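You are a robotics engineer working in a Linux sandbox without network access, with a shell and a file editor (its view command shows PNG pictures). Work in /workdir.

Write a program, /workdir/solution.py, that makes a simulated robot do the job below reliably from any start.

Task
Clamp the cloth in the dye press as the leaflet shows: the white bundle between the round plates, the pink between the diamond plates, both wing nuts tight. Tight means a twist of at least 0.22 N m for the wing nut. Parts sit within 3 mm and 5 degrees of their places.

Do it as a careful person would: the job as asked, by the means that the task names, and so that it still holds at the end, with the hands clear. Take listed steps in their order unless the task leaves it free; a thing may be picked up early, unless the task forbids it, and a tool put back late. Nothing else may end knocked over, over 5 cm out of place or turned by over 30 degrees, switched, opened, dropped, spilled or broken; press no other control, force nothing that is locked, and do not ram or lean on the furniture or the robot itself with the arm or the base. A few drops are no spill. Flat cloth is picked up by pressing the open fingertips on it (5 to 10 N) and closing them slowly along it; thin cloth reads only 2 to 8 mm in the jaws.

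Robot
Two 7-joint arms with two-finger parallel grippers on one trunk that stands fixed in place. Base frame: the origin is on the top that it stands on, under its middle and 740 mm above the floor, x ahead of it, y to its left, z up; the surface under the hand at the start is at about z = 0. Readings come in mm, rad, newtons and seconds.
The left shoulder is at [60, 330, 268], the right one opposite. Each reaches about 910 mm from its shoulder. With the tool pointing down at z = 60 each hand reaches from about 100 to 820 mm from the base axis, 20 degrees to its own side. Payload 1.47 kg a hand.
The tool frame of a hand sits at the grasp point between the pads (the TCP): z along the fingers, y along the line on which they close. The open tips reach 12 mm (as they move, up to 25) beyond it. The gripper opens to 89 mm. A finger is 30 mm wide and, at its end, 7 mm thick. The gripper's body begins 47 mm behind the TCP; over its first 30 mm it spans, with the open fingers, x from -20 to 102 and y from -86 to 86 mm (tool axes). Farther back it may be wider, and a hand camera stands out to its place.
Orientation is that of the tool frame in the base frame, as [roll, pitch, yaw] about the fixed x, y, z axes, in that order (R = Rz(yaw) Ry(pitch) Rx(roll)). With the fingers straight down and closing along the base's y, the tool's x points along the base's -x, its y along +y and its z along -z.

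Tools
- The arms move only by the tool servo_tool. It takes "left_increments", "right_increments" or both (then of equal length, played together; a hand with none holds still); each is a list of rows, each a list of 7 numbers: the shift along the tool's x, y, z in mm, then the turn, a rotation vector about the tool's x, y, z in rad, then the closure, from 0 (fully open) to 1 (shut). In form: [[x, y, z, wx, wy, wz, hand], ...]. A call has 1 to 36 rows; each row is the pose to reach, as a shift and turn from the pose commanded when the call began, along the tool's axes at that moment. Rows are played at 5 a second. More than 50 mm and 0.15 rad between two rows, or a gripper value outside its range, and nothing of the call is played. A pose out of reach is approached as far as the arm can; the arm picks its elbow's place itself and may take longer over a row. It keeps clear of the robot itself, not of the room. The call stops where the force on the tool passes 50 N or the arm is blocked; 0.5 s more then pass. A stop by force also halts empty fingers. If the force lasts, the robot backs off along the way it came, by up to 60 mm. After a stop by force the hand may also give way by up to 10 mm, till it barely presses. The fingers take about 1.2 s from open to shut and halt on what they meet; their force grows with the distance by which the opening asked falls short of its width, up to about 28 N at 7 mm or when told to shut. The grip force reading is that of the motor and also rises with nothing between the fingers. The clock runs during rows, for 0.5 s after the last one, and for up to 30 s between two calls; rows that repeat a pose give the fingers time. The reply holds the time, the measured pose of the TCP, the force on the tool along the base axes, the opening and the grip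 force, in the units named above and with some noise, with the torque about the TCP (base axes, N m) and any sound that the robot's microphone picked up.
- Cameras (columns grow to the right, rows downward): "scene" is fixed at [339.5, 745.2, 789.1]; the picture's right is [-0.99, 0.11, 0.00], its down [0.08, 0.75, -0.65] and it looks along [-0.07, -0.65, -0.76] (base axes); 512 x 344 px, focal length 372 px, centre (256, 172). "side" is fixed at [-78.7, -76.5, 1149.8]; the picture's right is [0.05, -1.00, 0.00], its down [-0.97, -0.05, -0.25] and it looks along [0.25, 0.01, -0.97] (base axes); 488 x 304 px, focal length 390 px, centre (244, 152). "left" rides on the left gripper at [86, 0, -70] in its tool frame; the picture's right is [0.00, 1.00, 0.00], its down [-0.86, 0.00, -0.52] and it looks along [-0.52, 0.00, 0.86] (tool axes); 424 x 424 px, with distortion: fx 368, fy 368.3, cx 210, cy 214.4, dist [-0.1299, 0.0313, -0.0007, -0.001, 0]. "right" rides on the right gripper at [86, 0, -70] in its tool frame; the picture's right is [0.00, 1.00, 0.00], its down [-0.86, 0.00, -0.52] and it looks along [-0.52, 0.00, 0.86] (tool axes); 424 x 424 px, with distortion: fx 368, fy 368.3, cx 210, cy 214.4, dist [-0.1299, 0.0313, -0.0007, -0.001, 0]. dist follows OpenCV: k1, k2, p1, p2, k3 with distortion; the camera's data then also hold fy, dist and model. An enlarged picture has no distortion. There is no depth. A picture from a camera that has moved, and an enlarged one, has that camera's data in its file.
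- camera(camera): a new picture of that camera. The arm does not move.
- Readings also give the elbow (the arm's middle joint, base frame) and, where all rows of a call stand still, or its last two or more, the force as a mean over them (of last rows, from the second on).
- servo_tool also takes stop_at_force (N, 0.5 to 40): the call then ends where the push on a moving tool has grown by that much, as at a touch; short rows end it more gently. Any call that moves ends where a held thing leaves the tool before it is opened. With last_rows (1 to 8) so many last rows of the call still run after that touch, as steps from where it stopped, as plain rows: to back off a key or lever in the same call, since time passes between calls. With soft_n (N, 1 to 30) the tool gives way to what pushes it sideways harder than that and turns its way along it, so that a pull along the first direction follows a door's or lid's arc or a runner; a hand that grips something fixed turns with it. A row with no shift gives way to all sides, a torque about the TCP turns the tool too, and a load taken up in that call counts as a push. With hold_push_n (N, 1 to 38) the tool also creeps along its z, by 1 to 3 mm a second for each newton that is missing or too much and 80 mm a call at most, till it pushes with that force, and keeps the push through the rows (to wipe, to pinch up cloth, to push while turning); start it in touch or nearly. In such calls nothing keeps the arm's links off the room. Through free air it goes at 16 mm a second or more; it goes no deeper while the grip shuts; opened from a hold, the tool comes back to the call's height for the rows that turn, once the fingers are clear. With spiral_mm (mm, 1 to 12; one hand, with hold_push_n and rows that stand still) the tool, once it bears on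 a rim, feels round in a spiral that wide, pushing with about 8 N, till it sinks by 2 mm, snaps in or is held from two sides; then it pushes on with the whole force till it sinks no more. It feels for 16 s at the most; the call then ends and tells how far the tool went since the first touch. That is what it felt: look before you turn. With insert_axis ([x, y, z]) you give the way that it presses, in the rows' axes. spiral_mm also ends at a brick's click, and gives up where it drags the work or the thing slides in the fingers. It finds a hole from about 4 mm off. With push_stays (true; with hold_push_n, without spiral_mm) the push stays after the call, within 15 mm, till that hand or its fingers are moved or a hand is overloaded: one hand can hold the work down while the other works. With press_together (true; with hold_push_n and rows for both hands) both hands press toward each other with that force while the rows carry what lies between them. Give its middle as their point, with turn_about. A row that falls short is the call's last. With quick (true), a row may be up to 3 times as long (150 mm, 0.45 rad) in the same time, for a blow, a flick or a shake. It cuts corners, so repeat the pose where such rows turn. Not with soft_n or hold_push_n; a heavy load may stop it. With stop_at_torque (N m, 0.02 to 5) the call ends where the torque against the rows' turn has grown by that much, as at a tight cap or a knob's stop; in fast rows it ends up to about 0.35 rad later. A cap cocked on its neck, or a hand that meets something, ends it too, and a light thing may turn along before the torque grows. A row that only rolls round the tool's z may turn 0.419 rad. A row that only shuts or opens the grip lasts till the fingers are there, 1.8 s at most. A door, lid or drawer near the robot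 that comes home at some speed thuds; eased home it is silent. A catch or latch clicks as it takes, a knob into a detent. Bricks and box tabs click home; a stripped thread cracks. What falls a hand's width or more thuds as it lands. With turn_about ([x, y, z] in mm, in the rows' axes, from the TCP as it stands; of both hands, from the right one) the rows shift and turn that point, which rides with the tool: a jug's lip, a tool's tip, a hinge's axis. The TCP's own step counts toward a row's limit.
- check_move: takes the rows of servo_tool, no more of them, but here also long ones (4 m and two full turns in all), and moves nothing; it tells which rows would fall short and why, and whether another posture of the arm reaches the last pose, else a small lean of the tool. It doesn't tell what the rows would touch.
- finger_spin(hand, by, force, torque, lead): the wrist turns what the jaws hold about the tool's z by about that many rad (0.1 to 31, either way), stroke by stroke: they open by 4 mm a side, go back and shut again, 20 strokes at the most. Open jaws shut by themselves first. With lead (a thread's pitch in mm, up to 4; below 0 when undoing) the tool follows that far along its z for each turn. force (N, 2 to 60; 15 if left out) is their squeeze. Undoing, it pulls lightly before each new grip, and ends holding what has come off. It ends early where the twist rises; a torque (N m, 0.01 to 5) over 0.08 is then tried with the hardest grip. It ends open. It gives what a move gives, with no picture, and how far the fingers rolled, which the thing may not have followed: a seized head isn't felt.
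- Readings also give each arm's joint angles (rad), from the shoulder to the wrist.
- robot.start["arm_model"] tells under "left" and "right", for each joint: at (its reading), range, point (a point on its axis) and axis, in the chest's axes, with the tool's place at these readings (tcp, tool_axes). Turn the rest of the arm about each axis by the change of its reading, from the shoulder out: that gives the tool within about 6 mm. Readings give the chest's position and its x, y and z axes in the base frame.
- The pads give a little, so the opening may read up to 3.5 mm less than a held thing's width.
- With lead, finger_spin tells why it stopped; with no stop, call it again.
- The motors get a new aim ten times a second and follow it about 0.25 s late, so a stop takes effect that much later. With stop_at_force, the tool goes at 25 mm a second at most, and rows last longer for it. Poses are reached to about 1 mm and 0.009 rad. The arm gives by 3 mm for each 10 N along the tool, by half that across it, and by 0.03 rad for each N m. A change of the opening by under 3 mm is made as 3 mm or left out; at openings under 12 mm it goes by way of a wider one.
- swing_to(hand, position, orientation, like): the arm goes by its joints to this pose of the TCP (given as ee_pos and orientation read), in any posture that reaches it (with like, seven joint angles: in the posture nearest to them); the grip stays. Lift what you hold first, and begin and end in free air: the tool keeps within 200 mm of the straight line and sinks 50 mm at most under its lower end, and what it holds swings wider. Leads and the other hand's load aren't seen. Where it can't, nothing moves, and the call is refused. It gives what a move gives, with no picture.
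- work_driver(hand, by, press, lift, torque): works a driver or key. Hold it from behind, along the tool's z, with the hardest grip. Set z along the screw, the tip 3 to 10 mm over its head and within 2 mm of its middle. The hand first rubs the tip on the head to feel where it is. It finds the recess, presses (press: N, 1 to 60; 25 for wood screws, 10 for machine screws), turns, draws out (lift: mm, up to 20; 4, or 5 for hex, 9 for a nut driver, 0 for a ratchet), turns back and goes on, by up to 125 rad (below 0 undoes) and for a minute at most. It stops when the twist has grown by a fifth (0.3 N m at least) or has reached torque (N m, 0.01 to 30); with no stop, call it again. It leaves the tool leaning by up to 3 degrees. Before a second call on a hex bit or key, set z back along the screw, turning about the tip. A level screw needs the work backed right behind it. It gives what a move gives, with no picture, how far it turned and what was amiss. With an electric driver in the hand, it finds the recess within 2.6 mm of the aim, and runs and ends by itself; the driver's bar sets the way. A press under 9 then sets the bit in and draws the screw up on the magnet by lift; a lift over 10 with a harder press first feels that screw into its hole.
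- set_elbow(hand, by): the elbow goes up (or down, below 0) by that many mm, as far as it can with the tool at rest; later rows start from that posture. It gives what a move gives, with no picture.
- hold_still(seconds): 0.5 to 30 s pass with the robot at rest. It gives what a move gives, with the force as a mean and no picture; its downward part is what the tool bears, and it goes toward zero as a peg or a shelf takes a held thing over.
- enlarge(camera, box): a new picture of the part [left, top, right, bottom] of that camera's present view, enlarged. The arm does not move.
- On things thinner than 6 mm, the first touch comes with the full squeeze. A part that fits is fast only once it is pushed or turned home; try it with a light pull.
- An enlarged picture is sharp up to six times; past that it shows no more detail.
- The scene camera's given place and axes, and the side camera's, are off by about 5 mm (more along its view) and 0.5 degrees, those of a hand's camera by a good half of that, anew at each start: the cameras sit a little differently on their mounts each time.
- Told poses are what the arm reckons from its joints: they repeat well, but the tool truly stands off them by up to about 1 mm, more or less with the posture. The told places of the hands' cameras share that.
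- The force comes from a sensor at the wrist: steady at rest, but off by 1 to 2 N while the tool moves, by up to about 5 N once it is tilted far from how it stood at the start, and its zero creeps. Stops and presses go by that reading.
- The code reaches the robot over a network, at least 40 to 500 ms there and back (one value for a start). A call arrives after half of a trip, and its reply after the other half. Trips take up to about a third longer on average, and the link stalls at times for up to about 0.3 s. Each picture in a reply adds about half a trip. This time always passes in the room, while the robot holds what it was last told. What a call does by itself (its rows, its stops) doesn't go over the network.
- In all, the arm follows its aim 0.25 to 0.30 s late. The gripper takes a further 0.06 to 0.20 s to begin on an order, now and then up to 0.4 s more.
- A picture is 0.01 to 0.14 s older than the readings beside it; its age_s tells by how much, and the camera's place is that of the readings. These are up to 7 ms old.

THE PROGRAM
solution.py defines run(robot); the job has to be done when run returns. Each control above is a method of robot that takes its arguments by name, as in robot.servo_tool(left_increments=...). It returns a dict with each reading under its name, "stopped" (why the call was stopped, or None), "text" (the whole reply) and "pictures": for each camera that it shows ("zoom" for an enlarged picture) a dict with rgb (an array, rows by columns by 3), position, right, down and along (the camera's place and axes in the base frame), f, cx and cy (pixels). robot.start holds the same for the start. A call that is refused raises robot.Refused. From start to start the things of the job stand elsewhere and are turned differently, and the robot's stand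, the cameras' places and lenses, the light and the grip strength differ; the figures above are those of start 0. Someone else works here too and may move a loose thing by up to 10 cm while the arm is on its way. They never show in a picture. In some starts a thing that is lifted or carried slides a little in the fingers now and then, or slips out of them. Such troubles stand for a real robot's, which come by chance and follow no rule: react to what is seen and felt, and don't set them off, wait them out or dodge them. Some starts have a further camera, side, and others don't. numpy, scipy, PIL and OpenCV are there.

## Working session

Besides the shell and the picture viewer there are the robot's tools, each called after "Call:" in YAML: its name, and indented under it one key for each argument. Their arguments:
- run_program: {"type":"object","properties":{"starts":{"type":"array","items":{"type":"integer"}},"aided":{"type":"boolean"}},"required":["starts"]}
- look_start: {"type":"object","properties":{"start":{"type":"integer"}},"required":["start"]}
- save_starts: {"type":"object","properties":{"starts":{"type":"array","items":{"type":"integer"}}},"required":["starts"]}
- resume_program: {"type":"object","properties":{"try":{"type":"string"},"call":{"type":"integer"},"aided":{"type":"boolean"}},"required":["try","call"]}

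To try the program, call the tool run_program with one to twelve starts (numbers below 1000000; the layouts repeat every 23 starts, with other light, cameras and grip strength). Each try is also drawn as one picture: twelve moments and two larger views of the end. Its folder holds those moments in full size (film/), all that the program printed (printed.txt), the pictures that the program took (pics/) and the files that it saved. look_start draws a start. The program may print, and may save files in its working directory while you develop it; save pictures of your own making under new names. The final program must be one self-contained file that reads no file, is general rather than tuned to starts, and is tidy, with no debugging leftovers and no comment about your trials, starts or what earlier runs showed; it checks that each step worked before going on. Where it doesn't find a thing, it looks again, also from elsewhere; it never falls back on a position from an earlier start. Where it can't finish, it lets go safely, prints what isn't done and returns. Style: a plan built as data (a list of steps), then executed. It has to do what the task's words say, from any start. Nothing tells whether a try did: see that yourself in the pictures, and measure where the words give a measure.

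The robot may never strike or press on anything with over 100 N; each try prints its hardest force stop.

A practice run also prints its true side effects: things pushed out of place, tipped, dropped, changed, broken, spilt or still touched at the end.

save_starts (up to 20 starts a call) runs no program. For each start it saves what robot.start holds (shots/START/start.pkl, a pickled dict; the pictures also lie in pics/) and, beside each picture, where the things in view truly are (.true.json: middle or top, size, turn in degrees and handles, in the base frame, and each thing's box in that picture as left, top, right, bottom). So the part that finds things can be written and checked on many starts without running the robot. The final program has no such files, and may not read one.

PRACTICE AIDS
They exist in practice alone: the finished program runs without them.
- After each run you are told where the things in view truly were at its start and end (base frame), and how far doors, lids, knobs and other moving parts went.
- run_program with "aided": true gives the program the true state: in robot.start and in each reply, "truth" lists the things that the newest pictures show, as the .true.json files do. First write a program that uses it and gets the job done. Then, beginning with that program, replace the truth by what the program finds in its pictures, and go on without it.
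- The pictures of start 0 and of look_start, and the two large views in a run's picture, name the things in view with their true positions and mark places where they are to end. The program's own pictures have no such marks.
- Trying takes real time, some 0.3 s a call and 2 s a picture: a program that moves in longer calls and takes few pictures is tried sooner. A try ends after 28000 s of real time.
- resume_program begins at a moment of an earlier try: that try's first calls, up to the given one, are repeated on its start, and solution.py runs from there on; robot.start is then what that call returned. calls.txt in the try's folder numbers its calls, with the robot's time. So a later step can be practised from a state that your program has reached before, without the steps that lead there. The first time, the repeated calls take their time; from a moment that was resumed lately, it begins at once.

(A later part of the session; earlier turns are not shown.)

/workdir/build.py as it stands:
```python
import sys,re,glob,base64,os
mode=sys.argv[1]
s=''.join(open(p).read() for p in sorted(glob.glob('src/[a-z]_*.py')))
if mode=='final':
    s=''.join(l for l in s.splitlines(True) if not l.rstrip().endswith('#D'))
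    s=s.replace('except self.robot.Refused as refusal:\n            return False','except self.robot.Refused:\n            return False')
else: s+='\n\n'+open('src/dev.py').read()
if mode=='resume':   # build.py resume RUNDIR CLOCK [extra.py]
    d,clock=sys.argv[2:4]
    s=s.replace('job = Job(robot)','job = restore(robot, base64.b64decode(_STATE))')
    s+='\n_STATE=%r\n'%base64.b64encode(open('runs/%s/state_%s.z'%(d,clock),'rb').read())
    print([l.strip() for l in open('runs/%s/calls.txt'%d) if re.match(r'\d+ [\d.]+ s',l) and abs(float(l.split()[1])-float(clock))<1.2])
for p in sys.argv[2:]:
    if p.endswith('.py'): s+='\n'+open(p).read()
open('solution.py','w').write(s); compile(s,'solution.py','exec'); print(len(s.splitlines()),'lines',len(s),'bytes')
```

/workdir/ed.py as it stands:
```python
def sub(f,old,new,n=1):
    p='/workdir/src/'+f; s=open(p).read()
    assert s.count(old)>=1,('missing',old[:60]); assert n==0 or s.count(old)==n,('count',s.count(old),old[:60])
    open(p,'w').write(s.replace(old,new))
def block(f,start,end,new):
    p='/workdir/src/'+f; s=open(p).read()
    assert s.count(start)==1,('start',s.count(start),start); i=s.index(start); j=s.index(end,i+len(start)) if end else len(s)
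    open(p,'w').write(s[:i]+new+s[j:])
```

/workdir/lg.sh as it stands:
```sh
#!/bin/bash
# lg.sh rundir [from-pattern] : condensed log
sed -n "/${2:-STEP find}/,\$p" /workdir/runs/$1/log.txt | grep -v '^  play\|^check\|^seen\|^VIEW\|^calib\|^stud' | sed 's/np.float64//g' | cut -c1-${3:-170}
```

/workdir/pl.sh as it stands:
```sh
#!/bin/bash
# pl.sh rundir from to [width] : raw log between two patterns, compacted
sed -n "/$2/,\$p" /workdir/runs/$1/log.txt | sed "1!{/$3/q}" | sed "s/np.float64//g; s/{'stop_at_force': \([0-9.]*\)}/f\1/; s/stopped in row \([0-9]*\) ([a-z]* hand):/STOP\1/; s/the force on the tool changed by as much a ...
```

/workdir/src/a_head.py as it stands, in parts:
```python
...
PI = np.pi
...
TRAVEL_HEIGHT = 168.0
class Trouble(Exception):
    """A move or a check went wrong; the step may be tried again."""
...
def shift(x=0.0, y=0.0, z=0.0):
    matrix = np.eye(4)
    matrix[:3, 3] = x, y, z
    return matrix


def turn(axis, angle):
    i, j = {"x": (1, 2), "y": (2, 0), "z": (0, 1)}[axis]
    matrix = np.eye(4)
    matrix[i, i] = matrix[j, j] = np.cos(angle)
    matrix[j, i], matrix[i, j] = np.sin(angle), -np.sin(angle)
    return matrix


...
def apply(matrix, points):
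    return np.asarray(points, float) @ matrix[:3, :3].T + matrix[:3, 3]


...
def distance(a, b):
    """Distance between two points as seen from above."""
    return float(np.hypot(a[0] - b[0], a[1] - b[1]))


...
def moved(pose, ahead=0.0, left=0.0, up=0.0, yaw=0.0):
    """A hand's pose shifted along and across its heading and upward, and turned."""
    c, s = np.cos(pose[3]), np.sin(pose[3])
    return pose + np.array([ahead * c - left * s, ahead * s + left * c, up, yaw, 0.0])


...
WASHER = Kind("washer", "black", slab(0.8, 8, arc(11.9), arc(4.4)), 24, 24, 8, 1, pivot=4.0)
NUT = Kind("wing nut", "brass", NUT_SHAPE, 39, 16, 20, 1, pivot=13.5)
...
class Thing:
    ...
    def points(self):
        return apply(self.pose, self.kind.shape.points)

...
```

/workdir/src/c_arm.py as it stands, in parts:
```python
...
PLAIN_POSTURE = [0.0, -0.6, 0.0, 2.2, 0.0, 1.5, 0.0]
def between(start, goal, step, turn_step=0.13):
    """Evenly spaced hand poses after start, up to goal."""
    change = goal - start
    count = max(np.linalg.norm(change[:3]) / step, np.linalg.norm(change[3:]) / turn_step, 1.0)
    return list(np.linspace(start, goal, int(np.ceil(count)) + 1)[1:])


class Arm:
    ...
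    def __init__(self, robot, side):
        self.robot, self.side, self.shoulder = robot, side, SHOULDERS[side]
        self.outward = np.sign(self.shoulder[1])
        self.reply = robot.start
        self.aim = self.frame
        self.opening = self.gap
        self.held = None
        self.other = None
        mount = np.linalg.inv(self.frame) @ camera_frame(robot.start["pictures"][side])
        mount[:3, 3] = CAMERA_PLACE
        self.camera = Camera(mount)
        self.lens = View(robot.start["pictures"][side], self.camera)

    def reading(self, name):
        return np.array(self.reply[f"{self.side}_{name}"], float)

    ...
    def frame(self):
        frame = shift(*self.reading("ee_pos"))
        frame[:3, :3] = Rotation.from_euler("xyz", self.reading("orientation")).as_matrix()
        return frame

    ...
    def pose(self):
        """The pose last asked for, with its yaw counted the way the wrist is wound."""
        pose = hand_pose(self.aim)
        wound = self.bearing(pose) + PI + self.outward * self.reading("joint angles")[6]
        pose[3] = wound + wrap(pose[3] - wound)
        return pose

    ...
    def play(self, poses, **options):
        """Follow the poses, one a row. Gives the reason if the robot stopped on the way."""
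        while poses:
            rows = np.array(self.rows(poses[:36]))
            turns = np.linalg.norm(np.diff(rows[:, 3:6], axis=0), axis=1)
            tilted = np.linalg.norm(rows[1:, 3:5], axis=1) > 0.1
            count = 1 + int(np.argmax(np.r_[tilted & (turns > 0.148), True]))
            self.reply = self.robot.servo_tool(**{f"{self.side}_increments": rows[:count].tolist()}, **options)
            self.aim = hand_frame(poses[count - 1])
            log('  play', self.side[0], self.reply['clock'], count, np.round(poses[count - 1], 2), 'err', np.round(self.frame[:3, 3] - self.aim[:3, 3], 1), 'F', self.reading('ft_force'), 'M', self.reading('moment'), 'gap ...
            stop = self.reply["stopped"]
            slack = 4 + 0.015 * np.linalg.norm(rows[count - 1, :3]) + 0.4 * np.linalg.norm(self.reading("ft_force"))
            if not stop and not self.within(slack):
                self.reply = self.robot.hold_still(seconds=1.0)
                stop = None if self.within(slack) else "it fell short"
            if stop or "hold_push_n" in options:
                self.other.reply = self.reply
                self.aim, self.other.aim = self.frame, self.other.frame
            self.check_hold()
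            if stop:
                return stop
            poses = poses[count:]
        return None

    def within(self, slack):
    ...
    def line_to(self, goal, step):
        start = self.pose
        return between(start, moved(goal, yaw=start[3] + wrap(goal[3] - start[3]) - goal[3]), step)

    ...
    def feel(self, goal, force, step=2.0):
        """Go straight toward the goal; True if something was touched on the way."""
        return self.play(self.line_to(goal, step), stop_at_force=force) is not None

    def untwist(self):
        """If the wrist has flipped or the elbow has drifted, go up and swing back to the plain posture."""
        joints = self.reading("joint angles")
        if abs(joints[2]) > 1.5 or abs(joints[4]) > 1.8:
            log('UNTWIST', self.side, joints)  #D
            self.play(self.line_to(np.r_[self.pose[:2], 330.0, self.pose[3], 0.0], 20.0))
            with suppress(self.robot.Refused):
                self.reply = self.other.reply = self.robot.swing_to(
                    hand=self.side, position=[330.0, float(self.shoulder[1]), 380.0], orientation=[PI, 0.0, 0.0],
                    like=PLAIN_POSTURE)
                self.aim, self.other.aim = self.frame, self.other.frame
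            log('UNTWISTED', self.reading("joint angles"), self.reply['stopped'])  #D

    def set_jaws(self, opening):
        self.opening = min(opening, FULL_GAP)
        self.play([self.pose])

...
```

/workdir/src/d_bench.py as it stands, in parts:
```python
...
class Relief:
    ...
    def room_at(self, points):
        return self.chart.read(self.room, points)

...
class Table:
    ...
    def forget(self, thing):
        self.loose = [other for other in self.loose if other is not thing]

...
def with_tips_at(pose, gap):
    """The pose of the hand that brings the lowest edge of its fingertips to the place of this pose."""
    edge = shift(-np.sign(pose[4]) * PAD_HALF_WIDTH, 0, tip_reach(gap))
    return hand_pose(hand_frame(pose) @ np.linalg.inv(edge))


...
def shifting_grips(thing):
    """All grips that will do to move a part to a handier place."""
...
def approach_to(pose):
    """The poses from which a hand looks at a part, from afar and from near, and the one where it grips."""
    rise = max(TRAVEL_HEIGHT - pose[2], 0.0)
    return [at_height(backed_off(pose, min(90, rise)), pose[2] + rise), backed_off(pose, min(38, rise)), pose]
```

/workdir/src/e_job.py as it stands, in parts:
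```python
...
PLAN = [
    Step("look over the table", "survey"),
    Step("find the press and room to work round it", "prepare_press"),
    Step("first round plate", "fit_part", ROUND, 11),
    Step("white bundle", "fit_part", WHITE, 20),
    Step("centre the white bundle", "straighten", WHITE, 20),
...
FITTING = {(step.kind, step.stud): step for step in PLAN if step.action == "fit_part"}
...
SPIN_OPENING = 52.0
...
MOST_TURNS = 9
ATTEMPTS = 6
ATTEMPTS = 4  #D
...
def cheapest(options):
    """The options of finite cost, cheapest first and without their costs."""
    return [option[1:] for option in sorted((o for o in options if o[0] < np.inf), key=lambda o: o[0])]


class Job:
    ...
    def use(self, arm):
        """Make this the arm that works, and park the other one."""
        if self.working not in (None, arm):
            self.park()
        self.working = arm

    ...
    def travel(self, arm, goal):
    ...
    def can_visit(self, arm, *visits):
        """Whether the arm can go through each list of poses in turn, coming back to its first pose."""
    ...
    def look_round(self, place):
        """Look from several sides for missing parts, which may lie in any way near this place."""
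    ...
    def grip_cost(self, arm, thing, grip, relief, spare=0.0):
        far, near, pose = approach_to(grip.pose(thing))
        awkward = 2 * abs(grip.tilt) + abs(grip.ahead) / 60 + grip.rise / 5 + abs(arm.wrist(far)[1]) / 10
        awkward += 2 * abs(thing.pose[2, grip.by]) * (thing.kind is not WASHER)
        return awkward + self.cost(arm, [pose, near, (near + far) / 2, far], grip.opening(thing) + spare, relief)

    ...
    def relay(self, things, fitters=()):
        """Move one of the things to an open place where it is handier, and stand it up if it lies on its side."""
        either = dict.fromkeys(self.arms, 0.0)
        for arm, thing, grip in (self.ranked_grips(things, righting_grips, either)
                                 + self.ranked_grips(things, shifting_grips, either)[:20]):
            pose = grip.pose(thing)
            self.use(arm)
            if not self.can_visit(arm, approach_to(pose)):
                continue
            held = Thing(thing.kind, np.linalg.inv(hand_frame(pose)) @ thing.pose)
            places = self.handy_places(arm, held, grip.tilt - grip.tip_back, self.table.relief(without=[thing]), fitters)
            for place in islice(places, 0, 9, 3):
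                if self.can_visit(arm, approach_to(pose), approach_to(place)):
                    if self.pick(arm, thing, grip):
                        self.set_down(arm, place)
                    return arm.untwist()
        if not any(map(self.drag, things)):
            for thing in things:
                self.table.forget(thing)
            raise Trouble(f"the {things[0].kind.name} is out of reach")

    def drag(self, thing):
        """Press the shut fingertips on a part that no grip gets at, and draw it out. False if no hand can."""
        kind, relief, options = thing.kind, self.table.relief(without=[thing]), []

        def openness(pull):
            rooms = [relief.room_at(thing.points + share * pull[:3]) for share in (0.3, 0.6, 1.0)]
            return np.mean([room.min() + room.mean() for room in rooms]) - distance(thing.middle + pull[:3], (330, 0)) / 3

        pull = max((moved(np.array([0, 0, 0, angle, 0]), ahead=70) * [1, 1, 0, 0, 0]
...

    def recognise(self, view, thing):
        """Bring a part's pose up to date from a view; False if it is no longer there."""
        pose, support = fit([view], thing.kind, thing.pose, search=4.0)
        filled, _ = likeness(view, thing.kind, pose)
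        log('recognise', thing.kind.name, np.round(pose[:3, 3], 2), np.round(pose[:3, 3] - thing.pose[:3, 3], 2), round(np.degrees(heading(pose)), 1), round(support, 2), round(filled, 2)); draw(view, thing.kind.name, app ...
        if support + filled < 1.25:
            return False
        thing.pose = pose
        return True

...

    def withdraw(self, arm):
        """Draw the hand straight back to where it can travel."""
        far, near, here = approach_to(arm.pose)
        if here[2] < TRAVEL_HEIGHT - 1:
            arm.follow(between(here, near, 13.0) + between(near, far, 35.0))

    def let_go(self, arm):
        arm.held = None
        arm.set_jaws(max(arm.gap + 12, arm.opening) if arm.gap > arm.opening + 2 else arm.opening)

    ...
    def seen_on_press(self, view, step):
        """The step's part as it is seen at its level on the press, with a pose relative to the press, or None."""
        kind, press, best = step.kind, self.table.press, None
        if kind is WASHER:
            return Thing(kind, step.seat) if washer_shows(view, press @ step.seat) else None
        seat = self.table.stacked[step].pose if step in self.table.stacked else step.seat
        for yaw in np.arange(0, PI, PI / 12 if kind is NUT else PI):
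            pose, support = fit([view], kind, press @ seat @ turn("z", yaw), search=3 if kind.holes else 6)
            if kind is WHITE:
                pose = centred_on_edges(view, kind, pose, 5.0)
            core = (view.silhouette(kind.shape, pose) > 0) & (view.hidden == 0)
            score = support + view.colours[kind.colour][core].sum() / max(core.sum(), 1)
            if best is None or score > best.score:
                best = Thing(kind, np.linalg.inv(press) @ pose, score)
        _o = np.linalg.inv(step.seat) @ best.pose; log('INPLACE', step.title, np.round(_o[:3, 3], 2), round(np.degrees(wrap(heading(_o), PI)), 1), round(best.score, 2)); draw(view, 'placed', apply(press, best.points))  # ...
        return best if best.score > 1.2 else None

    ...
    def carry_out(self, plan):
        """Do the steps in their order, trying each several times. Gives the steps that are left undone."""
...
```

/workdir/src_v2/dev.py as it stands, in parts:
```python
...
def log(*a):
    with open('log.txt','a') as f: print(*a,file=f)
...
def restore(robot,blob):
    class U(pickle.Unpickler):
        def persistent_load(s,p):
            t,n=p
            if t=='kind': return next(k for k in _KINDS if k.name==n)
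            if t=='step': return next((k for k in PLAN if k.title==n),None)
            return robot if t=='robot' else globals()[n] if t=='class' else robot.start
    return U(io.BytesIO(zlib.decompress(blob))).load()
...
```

```bash
cd /workdir; ./pl.sh 024_start13 "STEP second washer" "XXX" 420 | grep -v "^seen\|^calib" | sed 's/F \[[^]]*\] M \[[^]]*\]//; s/right hand out of reach, approached as far as the arm can://' | cut -c1-300 | head -42
```

```text
STEP second washer 0 778.6 40 19:59:22
check right [ 44.83 119.94 168. 2.36 0.62] (row 13: the arm would meet the other arm; short by 9.0 mm and 0.0 rad; no clear posture reach
check right [ 32.98 131.78 168. 2.36 0.8 ] (row 13: the arm would meet the other arm; short by 73.0 mm and 0.0 rad; no clear posture reac
check right [ 52.68 98.98 168. 2.62 0.45] ok
DRAG right washer [86.58 79.41 40.63 2.62 0.45] [-49. 49. 0. 0. 0.]
check right [ 52.68 98.98 168. 2.62 0.45] ok
 play r 787.1 25 [ 52.68 98.98 168. 2.62 0.45] err [-1. -0.7 -0.2]  gap 0.0 q [-0.2 -0.3 1.3 2.4] 
 play r 791.9 20 [72.27 87.67 74.84 2.62 0.45] err [-0.6 -0.9 -0.1]  gap 0.0 q [-0.2 -0.3 1. 2.5] f4.0 
 play r 794.4 8 [86.58 79.41 40.63 2.62 0.45] err [-1.1 -0.7 0.1]  gap 0.0 q [-0.2 -0.4 0.9 2.5] f4.0 
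 play r 796.4 7 [86.58 79.41 32.63 2.62 0.45] err [-0.9 -0.4 3.6]  gap 0.0 q [-0.2 -0.4 0.9 2.5] f3.0 STOP7 ; the 
 play r 800.8 18 [ 36.2 128.5 35. 2.62 0.45] err [-0.1 0. 1.2]  gap 0.0 q [-0.1 -0.3 1. 2.5] f20.0 
 play r 802.7 6 [ 2.17 147.84 168. 2.62 0.45] err [ 11.3 -6.9 -57.3]  gap 0.0 q [-0.1 -0.3 1.2 2.5]  row 5 (row 5: the arm would meet the other arm; short by 25.0 mm and 0.0 rad)
TROUBLE the right arm was stopped: it fell short
STEP second washer 1 804.4 41 19:59:52
 play r 805.5 1 [ 13.6 140.9 110.4 2.62 0.45] err [0. 0. 0.]  gap 0.0 q [-0.1 -0.3 1.2 2.5] 
 play r 806.5 4 [ -8.21 153.34 168. 2.62 0.45] err [ 21.8 -12.4 -57.6]  gap 0.0 q [-0.1 -0.3 1.2 2.5]  row 1 (row 1: the arm would meet the other arm; short by 13.0 mm and 0.0 rad)
TROUBLE the right arm was stopped: it fell short
STEP second washer 2 808.4 41 19:59:55
 play r 809.4 1 [ 13.6 140.9 110.4 2.62 0.45] err [0. 0. 0.]  gap 0.0 q [-0.1 -0.3 1.2 2.5] 
 play r 810.5 4 [ -8.21 153.34 168. 2.62 0.45] err [ 21.8 -12.4 -57.6]  gap 0.0 q [-0.1 -0.3 1.2 2.5]  row 1 (row 1: the arm would meet the other arm; short by 13.0 mm and 0.0 rad)
TROUBLE the right arm was stopped: it fell short
STEP second washer 3 812.3 41 19:59:59
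 play r 813.4 1 [ 13.6 140.9 110.4 2.62 0.45] err [0. 0. 0.]  gap 0.0 q [-0.1 -0.3 1.2 2.5] 
 play r 814.4 4 [ -8.21 153.34 168. 2.62 0.45] err [ 21.8 -12.4 -57.6]  gap 0.0 q [-0.1 -0.3 1.2 2.5]  row 1 (row 1: the arm would meet the other arm; short by 13.0 mm and 0.0 rad)
TROUBLE the right arm was stopped: it fell short
 play r 817.2 1 [ 13.6 140.9 110.4 2.62 0.45] err [0. 0. 0.]  gap 0.0 q [-0.1 -0.3 1.2 2.5] 
 play r 818.2 4 [ -8.21 153.34 168. 2.62 0.45] err [ 21.8 -12.4 -57.6]  gap 0.0 q [-0.1 -0.3 1.2 2.5]  row 1 (row 1: the arm would meet the other arm; short by 13.0 mm and 0.0 rad)
check right [ 200. -680. 330. 3.14 0. ] (row 1: the arm would meet the other arm; short
check right [ 200. -680. 330. 3.14 0. ] (row 1: the arm would meet the other arm; short by 38.0 mm and 0.0 rad; ano
```

```bash
cd /workdir; ./lg.sh 024_start8 "STEP run the second" 130 | grep -v TORQUE | head -30; grep -h "STRAIGHTEN\|DRAG\|UNTWIST \|NOT IN\|BLOCKED" runs/024*/log.txt; sed -n '/STEP run the second/,$p' runs/024_start8/log.txt | grep -m3 VIEW
```

```text
STEP run the second wing nut down 0 1132.0 51 20:07:32
INPLACE put on the first wing nut [ 1.01 -0.9  -6.53] 76.6 1.46
INPLACE put on the second wing nut [-1.46  0.26  0.  ] -65.7 1.18
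PRESS left 155.69 67.91 108.14 136.06
INPLACE put on the second wing nut [-0.48 -0.37  0.  ] -65.6 1.18
TROUBLE the wing nut is not on its stud
STEP put on the second wing nut 1 1144.5 51 20:07:44
INPLACE put on the first wing nut [ 0.25  0.29 -6.53] 75.9 1.48
INPLACE put on the second wing nut [-0.59 -0.51  0.  ] -65.9 1.2
PRESS left 156.2 67.64 108.05 135.66
INPLACE put on the second wing nut [-0.17  0.    0.  ] -65.8 1.2
STEP run the first wing nut down 0 1150.4 52 20:07:50
INPLACE put on the first wing nut [-0.16  0.01 -6.53] 76.1 1.43
INPLACE put on the second wing nut [-0.19  0.    0.  ] -65.8 1.18
PRESS left 155.98 67.86 108.17 136.25
INPLACE put on the first wing nut [ 0.09 -0.03 -6.53] 76.4 1.43
STEP run the second wing nut down 0 1192.8 53 20:09:15
INPLACE put on the first wing nut [-0.99  0.   -7.12] 86.6 1.4
INPLACE put on the second wing nut [ 0.11 -0.15  0.  ] -65.6 1.45
PRESS left 155.88 68.41 108.11 135.12
INPLACE put on the second wing nut [-0.44 -0.    0.  ] -65.5 1.45
STEP tighten the first wing nut 0 1347.0 54 20:15:26
INPLACE put on the first wing nut [-0.13  0.01 -7.12] 88.0 1.88
INPLACE put on the second wing nut [-0.28  0.91 -7.44] -26.6 1.46
PRESS left 155.48 68.2 108.5 135.6
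INPLACE put on the first wing nut [-0.2   0.01 -7.12] 87.6 1.88
STEP tighten the second wing nut 0 1398.2 55 20:17:18
INPLACE put on the first wing nut [-0.17 -0.44 -7.5 ] -7.5 1.67
INPLACE put on the second wing nut [-0.39 -0.06 -7.44] -26.9 1.61
PRESS left 155.33 68.04 108.29 135.45
UNTWIST left [-1.609  0.59   2.257  2.567 -0.525  1.035  0.499]
STRAIGHTEN [-2.08  0.02]
STRAIGHTEN [-1.76  0.21]
NOT IN -0.41
STRAIGHTEN [ 3.71 -1.63]
DRAG left round plate [167.27 221.98  41.05   0.52   0.8 ] [70.  0.  0.  0.  0.]
NOT IN -36.0
DRAG right washer [86.58 79.41 40.63  2.62  0.45] [-49.  49.   0.   0.   0.]
STRAIGHTEN [2.48 0.47]
BLOCKED -1.18
STRAIGHTEN [ 2.88 -0.31]
NOT IN -35.4
NOT IN -35.36
UNTWIST left [-1.297  0.62   1.829  2.323 -0.679  1.105  0.11 ]
NOT IN -36.11
NOT IN -4.71
STRAIGHTEN [-3.36  0.02]
NOT IN 0.29
UNTWIST right [-1.237  1.721  1.632  2.423 -0.899  1.084 -0.937]
DRAG left round plate [168.05 243.24  41.05   0.52   0.8 ] [70.  0.  0.  0.  0.]
DRAG left round plate [169.4  243.12  41.05   0.52   0.8 ] [70.  0.  0.  0.  0.]
DRAG left round plate [172.93 242.53  41.05   0.52   0.8 ] [70.  0.  0.  0.  0.]
NOT IN -34.76
VIEW 88 left 1144.5
VIEW 89 left 1150.4
VIEW 90 left 1154.8
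```

```bash
cd /workdir; grep -B1 "NOT IN" runs/02[14]*/log.txt | grep LOWER | sed 's/runs.//; s/.log.txt-/ /'; for s in 10 17 5; do grep "INPLACE white\|STRAI" runs/024_start$s/log.txt | sed 's/INPLACE white bundle//' | tr -s ' ' | tr '\n' ';'; echo; done; cat runs/02[134]*/log.txt | grep INPLACE | awk '{k=$2 $3; if($2=="put")k="nut"; s[k]=s[k] " " $NF} END{for(k in s) print k, s[k]}' | python3 -c "
import sys
for l in sys.stdin:
    k,*v=l.split(); v=sorted(map(float,v)); print(k,len(v),[x for x in v if 0.05<x<1.45], sum(x<=.05 for x in v))"; grep -h -B6 "NOT IN -4.71\|NOT IN 0.29\|NOT IN -0.41" runs/024*/log.txt | sed "s/{'stop_at_force': \([0-9.]*\)}/f\1/; s/stopped in row \([0-9]*\).*/STOP\1/; s/q \[.*\]//" | tr -s ' ' | cut -c1-170 | grep -v "^stud\|^check\|^VIEW"
```

```text
021_start19 LOWER second diamond plate left 9.15 entry -34.85
021_start9 LOWER second round plate left 44.69 entry -35.31
021_start9 LOWER second diamond plate left 9.04 entry -34.96
024_start13 LOWER first diamond plate left 35.0 entry -36.0
024_start17 LOWER second round plate left 44.6 entry -35.4
024_start17 LOWER second diamond plate left 8.64 entry -35.36
024_start21 LOWER first round plate left 70.89 entry -36.11
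024_start21 LOWER white bundle left 3.29 entry -4.71
024_start8 LOWER first diamond plate left 36.24 entry -34.76
 [-2.26 0.05 0. ] 0.1 1.92; [-2.08 0.02 0. ] 0.3 1.95;STRAIGHTEN [-2.08 0.02]; [ 0.52 -0.32 0. ] -0.0 1.98; [0.46 0.04 0. ] -0.1 1.95;STRAIGHTEN [-1.76 0.21];
 [ 2.96 -0.23 0. ] 0.1 1.87; [ 2.88 -0.31 0. ] 0.0 1.9;STRAIGHTEN [ 2.88 -0.31]; [ 0.4 -0.77 0. ] 0.0 1.83; [ 0.26 -1.35 0. ] -0.3 1.8;
 [ 0.38 -1.18 0. ] -0.0 1.97; [ 0.38 -1.16 0. ] -0.1 1.95; [ 1.62 -1.27 0. ] -0.4 1.83;
firstdiamond 18 [] 1
nut 310 [0.16, 0.17, 1.0, 1.14, 1.18, 1.18, 1.18, 1.2, 1.2, 1.3, 1.31, 1.32, 1.32, 1.33, 1.33, 1.33, 1.34, 1.34, 1.34, 1.36, 1.36, 1.36, 1.37, 1.37, 1.37, 1.38, 1.38, 1.38, 1.39, 1.39, 1.39, 1.39, 1.4, 1.4, 1.4, 1.4, 1.4, 1.4, 1.41, 1.41, 1.41, 1.41, 1.41, 1.41, 1.41, 1.41, 1.41, 1.42, 1.42, 1.42, 1.42, 1.42, 1.43, 1.43, 1.43, 1.43, 1.43, 1.44, 1.44, 1.44, 1.44, 1.44, 1.44, 1.44] 30
clampbar 17 [] 0
firstround 20 [] 1
seconddiamond 18 [0.32] 0
pinkbundle 36 [] 1
whitebundle 50 [] 0
secondround 20 [0.43, 0.44, 0.49] 0
 play r 659.2 3 [ 218.24 -145.19 168. 3.26 0.01] err [-0.2 -0.1 0.6] F [ 0. -0.3 0.1] M [ 0.04 0.01 -0.01] gap 31.8 
 play r 660.2 2 [ 218.24 -145.19 149.31 3.26 0.01] err [-0.4 -0.7 -0.4] F [ 0.1 -0.5 0.3] M [ 0.07 0.02 -0.01] gap 31.8 
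 play r 662.2 1 [ 218.51 -144.7 149.31 3.26 0.01] err [-0.7 -1.1 -0.1] F [-0.1 -0.3 0.1] M [ 0.06 -0.01 -0.01] gap 31.8 
 play r 664.2 1 [ 218.87 -144.22 149.31 3.26 0.01] err [-0.2 -0.4 -0.2] F [ 0. -0.4 0. ] M [ 0.06 0.02 -0.01] gap 31.8 
 play r 666.2 1 [ 218.42 -144.69 149.31 3.26 0.01] err [ 0.2 -0.8 -0.3] F [ 0.2 -0.4 0.2] M [ 0.07 0.04 -0.01] gap 31.8 
 play r 668.0 9 [ 218.42 -144.69 139.31 3.26 0.01] err [ 0.4 -0.4 5.6] F [ 0.3 -0.3 0. ] M [ 0.05 0.06 -0.01] gap 31.8 f4.0 STOP6
NOT IN -0.41
--
 play r 229.2 1 [196.38 -81.34 55.01 4.55 -0.01] err [-0.1 -0.5 -1. ] F [ 0.4 0.2 -0.9] M [-0.03 0.05 0. ] gap 53.9 
 play r 230.4 2 [196.38 -81.34 47.01 4.55 -0.01] err [ 0.1 -0.4 -0.4] F [ 0.9 0. -1. ] M [-0.01 0.14 0.02] gap 53.9 f4.0 
 play r 231.8 8 [196.38 -81.34 38.01 4.55 -0.01] err [0.1 0.4 8.3] F [ 0.4 0. -0.2] M [0.03 0.11 0.03] gap 53.9 f4.0 STOP3
LOWER white bundle left 3.29 entry -4.71
 play r 233.1 7 [196.38 -81.34 38.01 4.55 -0.01] err [0.6 0.3 8.3] F [ 0.7 -0.2 0.5] M [0.02 0.14 0.02] gap 53.9 f4.0 STOP3
LOWER white bundle left 3.29 entry -4.71
NOT IN -4.71
--
 play r 563.6 3 [196.79 -78.92 168. 4.54 0.01] err [ 0.6 -0.9 0.8] F [ 1.4 0.8 -0.9] M [-0.13 0.2 0.03] gap 31.9 
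 play r 564.7 2 [196.79 -78.92 148.01 4.54 0.01] err [ 0.5 -1.2 0.4] F [ 0.5 0.5 -1. ] M [-0.08 0.07 0.02] gap 31.9 
 play r 566.9 1 [196.31 -78.06 148.01 4.54 0.01] err [ 0.8 -1.1 0.5] F [ 0.8 0.5 -1.3] M [-0.07 0.12 0.02] gap 31.9 
 play r 569.1 1 [196.06 -77.84 148.01 4.53 0.01] err [ 1. -1.4 0.5] F [ 0.7 0.5 -1.2] M [-0.07 0.11 0.02] gap 31.9 
 play r 571.3 1 [195.82 -77.62 148.01 4.53 0.01] err [ 0.5 -0.8 0.2] F [ 0.9 0.5 -1.3] M [-0.07 0.13 0.02] gap 31.9 
 play r 573.3 9 [195.82 -77.62 138.01 4.53 0.01] err [ 0.6 -0.5 6.3] F [ 0.9 0.4 -0.3] M [-0.15 0.16 0.02] gap 31.9 f4.0 STOP6
NOT IN 0.29
```

```bash
cd /workdir; cat > tmp/e1.py <<'E'
from ed import *
J='e_job.py'
block(J,'    def drag(self, thing):','    def recognise(','''    def pulls(self, thing, relief):
        """Shifts that would bring a part to where it can be gripped, best first."""
        options = []
        for angle, length in product(np.arange(0, 2 * PI, PI / 6), (40, 85)):
            pull = length * turn("z", angle)[:3, 0]
            rooms = [relief.room_at(thing.points + share * pull).min() for share in (0.3, 0.5, 0.75, 1.0)]
            after = Thing(thing.kind, shift(*pull) @ thing.pose)
            cost = min((self.grip_cost(arm, after, grip, relief, 8.0)
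                        for arm, grip in product(self.arms, shifting_grips(after)[::3])), default=0.0)
            options.append((min(cost, 4) + 2 * rooms.count(0) - min(rooms[-1], 60) / 60, np.r_[pull, 0, 0]))
        return [pull for pull, in cheapest(options)]

    def touches(self, thing, pull, relief):
        """Arms and poses with the shut fingertips just above a part, from which it can be pulled; best first."""
        kind, options = thing.kind, []
        for along in (0.0,) if kind.pivot else (-0.3, 0.0, 0.3):
            spot = apply(thing.pose, [along * kind.length, 0, kind.height / 2])
            top = thing.points[np.linalg.norm(thing.points[:, :2] - spot[:2], axis=1) < kind.width * 0.6, 2].max()
            for arm, yaw, tilt in product(self.arms, np.arange(0, 2 * PI, PI / 6), (0, 0.45, 0.8)):
                start = with_tips_at(np.array([*spot[:2], top + 4, yaw, tilt]), 0.0)
                cost = self.cost(arm, approach_to(start) + [start + pull / 2] + approach_to(start + pull), 0.0, relief)
                options.append((cost + abs(along) + tilt + max(170 - distance(start, arm.shoulder), 0) / 30, arm, start))
        return cheapest(options)

    def drag(self, thing):
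        """Press the fingertips on a part that no grip gets at, and draw it out. False if no hand can."""
        relief = self.table.relief(without=[thing])
        ways = ((pull, *touch) for pull in self.pulls(thing, relief) for touch in self.touches(thing, pull, relief)[:4])
        for pull, arm, start in islice(ways, 24):
            self.use(arm)
            if self.can_visit(arm, approach_to(start) + approach_to(start + pull)[::-1]):
                log('DRAG', arm.side, thing.kind.name, np.round(start, 2), np.round(pull))  #D
                far, near, _ = approach_to(start)
                arm.opening = 0.0
                self.travel(arm, far)
                self.table.forget(thing)
                if not (arm.feel(near, 4.0, 5.0) or arm.feel(start, 4.0, 5.0)) and arm.feel(moved(start, up=-9), 3.0, 1.2):
                    arm.feel(moved(arm.pose, up=-1.2) + pull, 20.0, 4.0)
                self.withdraw(arm)
                arm.untwist()
                arm.opening = SPIN_OPENING
                self.look_round(thing.middle + pull[:3])
                return True
        return False

''')
block(J,'    def withdraw(self, arm):','    def let_go(','''    def withdraw(self, arm):
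        """Draw the hand straight back to where it can travel, or failing that, to where it came down from."""
        far, near, here = approach_to(arm.pose)
        if here[2] < TRAVEL_HEIGHT - 1 and arm.play(between(here, near, 13.0) + between(near, far, 35.0)):
            if arm.feel(arm.aloft, 8.0, 5.0):
                raise Trouble(f"the {arm.side} hand is caught")

''')
sub('c_arm.py','''        self.aim = self.frame
        self.opening = self.gap
''','''        self.aim = self.frame
        self.aloft = self.pose      # the hand's last pose above everything on the table
        self.opening = self.gap
''')
sub('c_arm.py','''            poses = poses[count:]
        return None
''','''            if self.aim[2, 3] > TRAVEL_HEIGHT - 1:
                self.aloft = self.pose
            poses = poses[count:]
        return None
''')
block('c_arm.py','    def untwist(self):','    def set_jaws(','''    def untwist(self, in_any_case=False):
        """If the wrist has flipped or the elbow has drifted, go up and swing back to the plain posture."""
        joints = self.reading("joint angles")
        if not (in_any_case or abs(joints[2]) > 1.5 or abs(joints[4]) > 1.8):
            return
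        log('UNTWIST', self.side, joints)  #D
        self.play(self.line_to(np.r_[self.pose[:2], 330.0, self.pose[3], 0.0], 20.0))
        if self.frame[2, 3] > TRAVEL_HEIGHT + 55:
            with suppress(self.robot.Refused):
                self.reply = self.other.reply = self.robot.swing_to(
                    hand=self.side, position=[330.0, float(self.shoulder[1]), 380.0], orientation=[PI, 0.0, 0.0],
                    like=PLAIN_POSTURE)
                self.aim, self.other.aim = self.frame, self.other.frame
        log('UNTWISTED', self.reading("joint angles"), self.reply['stopped'])  #D

''')
sub(J,'''        arm.untwist()
        if arm.held:''','''        arm.untwist(in_any_case=len(self.mishaps) > 1)
        if arm.held:''')
sub(J,'return best if best.score > 1.2 else None','return best if best.score > (0.7 if kind is NUT else 1.2) else None')
E
PYTHONPATH=. python3 tmp/e1.py; grep -h -A2 "UNTWIST " runs/02[34]*/log.txt | sed 's/F \[.*gap//' | cut -c1-200 | grep -v UNTWISTED; cat > tmp/x0.py <<'E'
def run(robot):
    job = restore(robot, base64.b64decode(_STATE))
    for a in job.arms: a.aloft = a.pose
    print([s.title for s in job.carry_out(PLAN[:PLAN.index(FITTING[WASHER, 1]) + 1])])
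E
python3 build.py resume 024_start13 778.6 tmp/x0.py
```

```text
UNTWIST left [ 2.349 -1.477 -1.517  1.824 -0.518  1.703 -1.632]
  play l 874.1 9 [388.46 100.06 330.     0.39   0.  ] err [-0.5 -0.4  0.3]  49.7 q [-1.  -0.8  1.8 -1.4]   
--
UNTWIST left [ 2.431 -0.78  -1.559  2.152 -0.513  1.04  -1.255]
  play l 964.8 9 [368.93  -9.31 330.     0.75   0.  ] err [-0.2  0.6  0.4]  50.4 q [-1.3 -0.4  1.5 -1.2]   
--
UNTWIST right [ 2.225 -1.25  -1.621  2.155 -0.354  1.012 -1.435]
  play r 1205.8 9 [393.32 -20.8  330.     5.38   0.  ] err [0.4 0.5 0.1]  49.7 q [-1.3 -0.5  1.5 -1.1]   
--
UNTWIST left [-1.609  0.59   2.257  2.567 -0.525  1.035  0.499]
  play l 140.4 9 [339.74 139.79 330.     2.62   0.  ] err [0.3 0.  0.1]  33.7 q [ 2.5 -0.4  1.5  0.5]   
--
UNTWIST left [-1.297  0.62   1.829  2.323 -0.679  1.105  0.11 ]
  play l 521.7 9 [433.33 170.16 330.     2.32   0.  ] err [ 0.9 -1.5  0.3]  36.7 q [ 2.1 -0.5  1.5  0.1]   
--
UNTWIST right [-1.237  1.721  1.632  2.423 -0.899  1.084 -0.937]
  play r 759.7 9 [370.98 -71.11 330.     5.13   0.  ] err [-0.2  0.1  0.9]  51.9 q [ 2.1 -0.7  1.7 -0.6]   
['537 778.6 s hold_still', '538 778.8 s enlarge', '539 779.5 s check_move', '540 779.8 s check_move']
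2175 lines 833266 bytes
```

Call:
resume_program:
  try: "024_start13"
  call: 538

```text
start 13: the program ran to its end; ended at 883 s after 85 calls; force stops 0; side effects: none; picture: runs/025_start13/film.png
truly, at the start (base frame, mm): dye press base middle [173.0, 36.0, 59.0], turned -80.0 degrees; round plate middle [158.0, 265.0, 5.0], turned -85.0 degrees; white cloth bundle middle [158.0, 514.0, 9.0], turned 30.0 degrees; round plate middle [265.0, 269.0, 5.0], turned -103.0 degrees; diamond plate middle [86.0, -173.0, 5.0], turned -115.0 degrees; pink cloth bundle middle [217.0, -322.0, 9.0], turned -105.0 degrees; diamond plate middle [226.0, -172.0, 5.0], turned -94.0 degrees; clamp bar middle [366.0, -55.0, 6.0], turned 82.0 degrees; thick washer middle [51.0, 130.0, 4.0], turned -70.0 degrees; thick washer middle [83.0, 81.0, 4.0], turned -8.0 degrees; wing nut middle [318.0, 101.0, 10.0], turned -30.0 degrees; wing nut middle [292.0, -19.0, 10.0], turned -22.0 degrees; leaflet middle [545.0, 2.0, 133.0], turned -89.0 degrees; sealed dye tub middle [465.0, 430.0, 42.0], turned -101.0 degrees; sealed dye tub middle [465.0, -330.0, 42.0], turned -74.0 degrees; sealed dye tub middle [305.0, 600.0, 42.0], turned -110.0 degrees
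truly, at the end (base frame, mm): dye press base middle [173.0, 36.0, 59.0], turned -80.0 degrees; round plate middle [173.0, 35.0, 42.0], turned 100.0 degrees; white cloth bundle middle [173.0, 35.0, 29.0], turned -80.0 degrees; round plate middle [172.0, 36.0, 15.0], turned -80.0 degrees; diamond plate middle [172.0, 36.0, 78.0], turned -81.0 degrees; pink cloth bundle middle [173.0, 35.0, 65.0], turned -80.0 degrees; diamond plate middle [173.0, 36.0, 51.0], turned -80.0 degrees; clamp bar middle [173.0, 36.0, 89.0], turned 100.0 degrees; thick washer middle [184.0, -31.0, 99.0], turned -157.0 degrees; thick washer middle [162.0, 103.0, 99.0], turned 9.0 degrees; wing nut middle [318.0, 101.0, 10.0], turned -30.0 degrees; wing nut middle [292.0, -19.0, 10.0], turned -22.0 degrees; sealed dye tub middle [305.0, 600.0, 42.0], turned -110.0 degrees; leaflet middle [545.0, 2.0, 133.0], turned -89.0 degrees
[]
```

```bash
cd /workdir; ./lg.sh 025_start13 "STEP" 150 | head -40
```

```text
STEP second washer 0 778.8 1 20:52:44
DRAG right washer [86.58 79.41 40.63  2.62  0.45] [-74.  43.   0.   0.   0.]
  hunt washer [ 12.9 121.5   4. ] [ 0.  0. 23.] 0.76 True
  hunt washer [ 13.  121.9   4. ] [ 0.  0. 13.] 0.76 True
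  hunt washer [ 13.1 121.7   4. ] [ 0.  0. 41.] 0.76 True
  hunt washer [ 12.9 121.5   4. ] [ 0.  0. 23.] 0.76 True
PICK right washer [ 13. 122.   4.] Grip(yaw=(5.497787143782138), tilt=0.0, ahead=0.0, by=1, rise=0.0, tip_back=0.0)
recognise washer [ 13.07 121.63   0.  ] [-0.23 -0.19  0.  ] -10.2 0.61 0.8
gripped 23.5 23.7 27.7 [ 0.3 -0.1 -0.4]
INHAND washer [-0.86  0.02 27.21] change [0.   0.02 0.01] [ 0.    -0.    -0.061] 1.0 [0.83 1.  ]
LOWER second washer left -0.71 entry -23.71
PRESS right 172.59 36.49 99.69 135.06
WASHER 0.72 0.02 0.64
```

```bash
cd /workdir; sed -i '/^ATTEMPTS = 4  #D/d; s/^ATTEMPTS = 6/ATTEMPTS = 8/' src/e_job.py; python3 build.py dev
```

```text
2167 lines 110284 bytes
```

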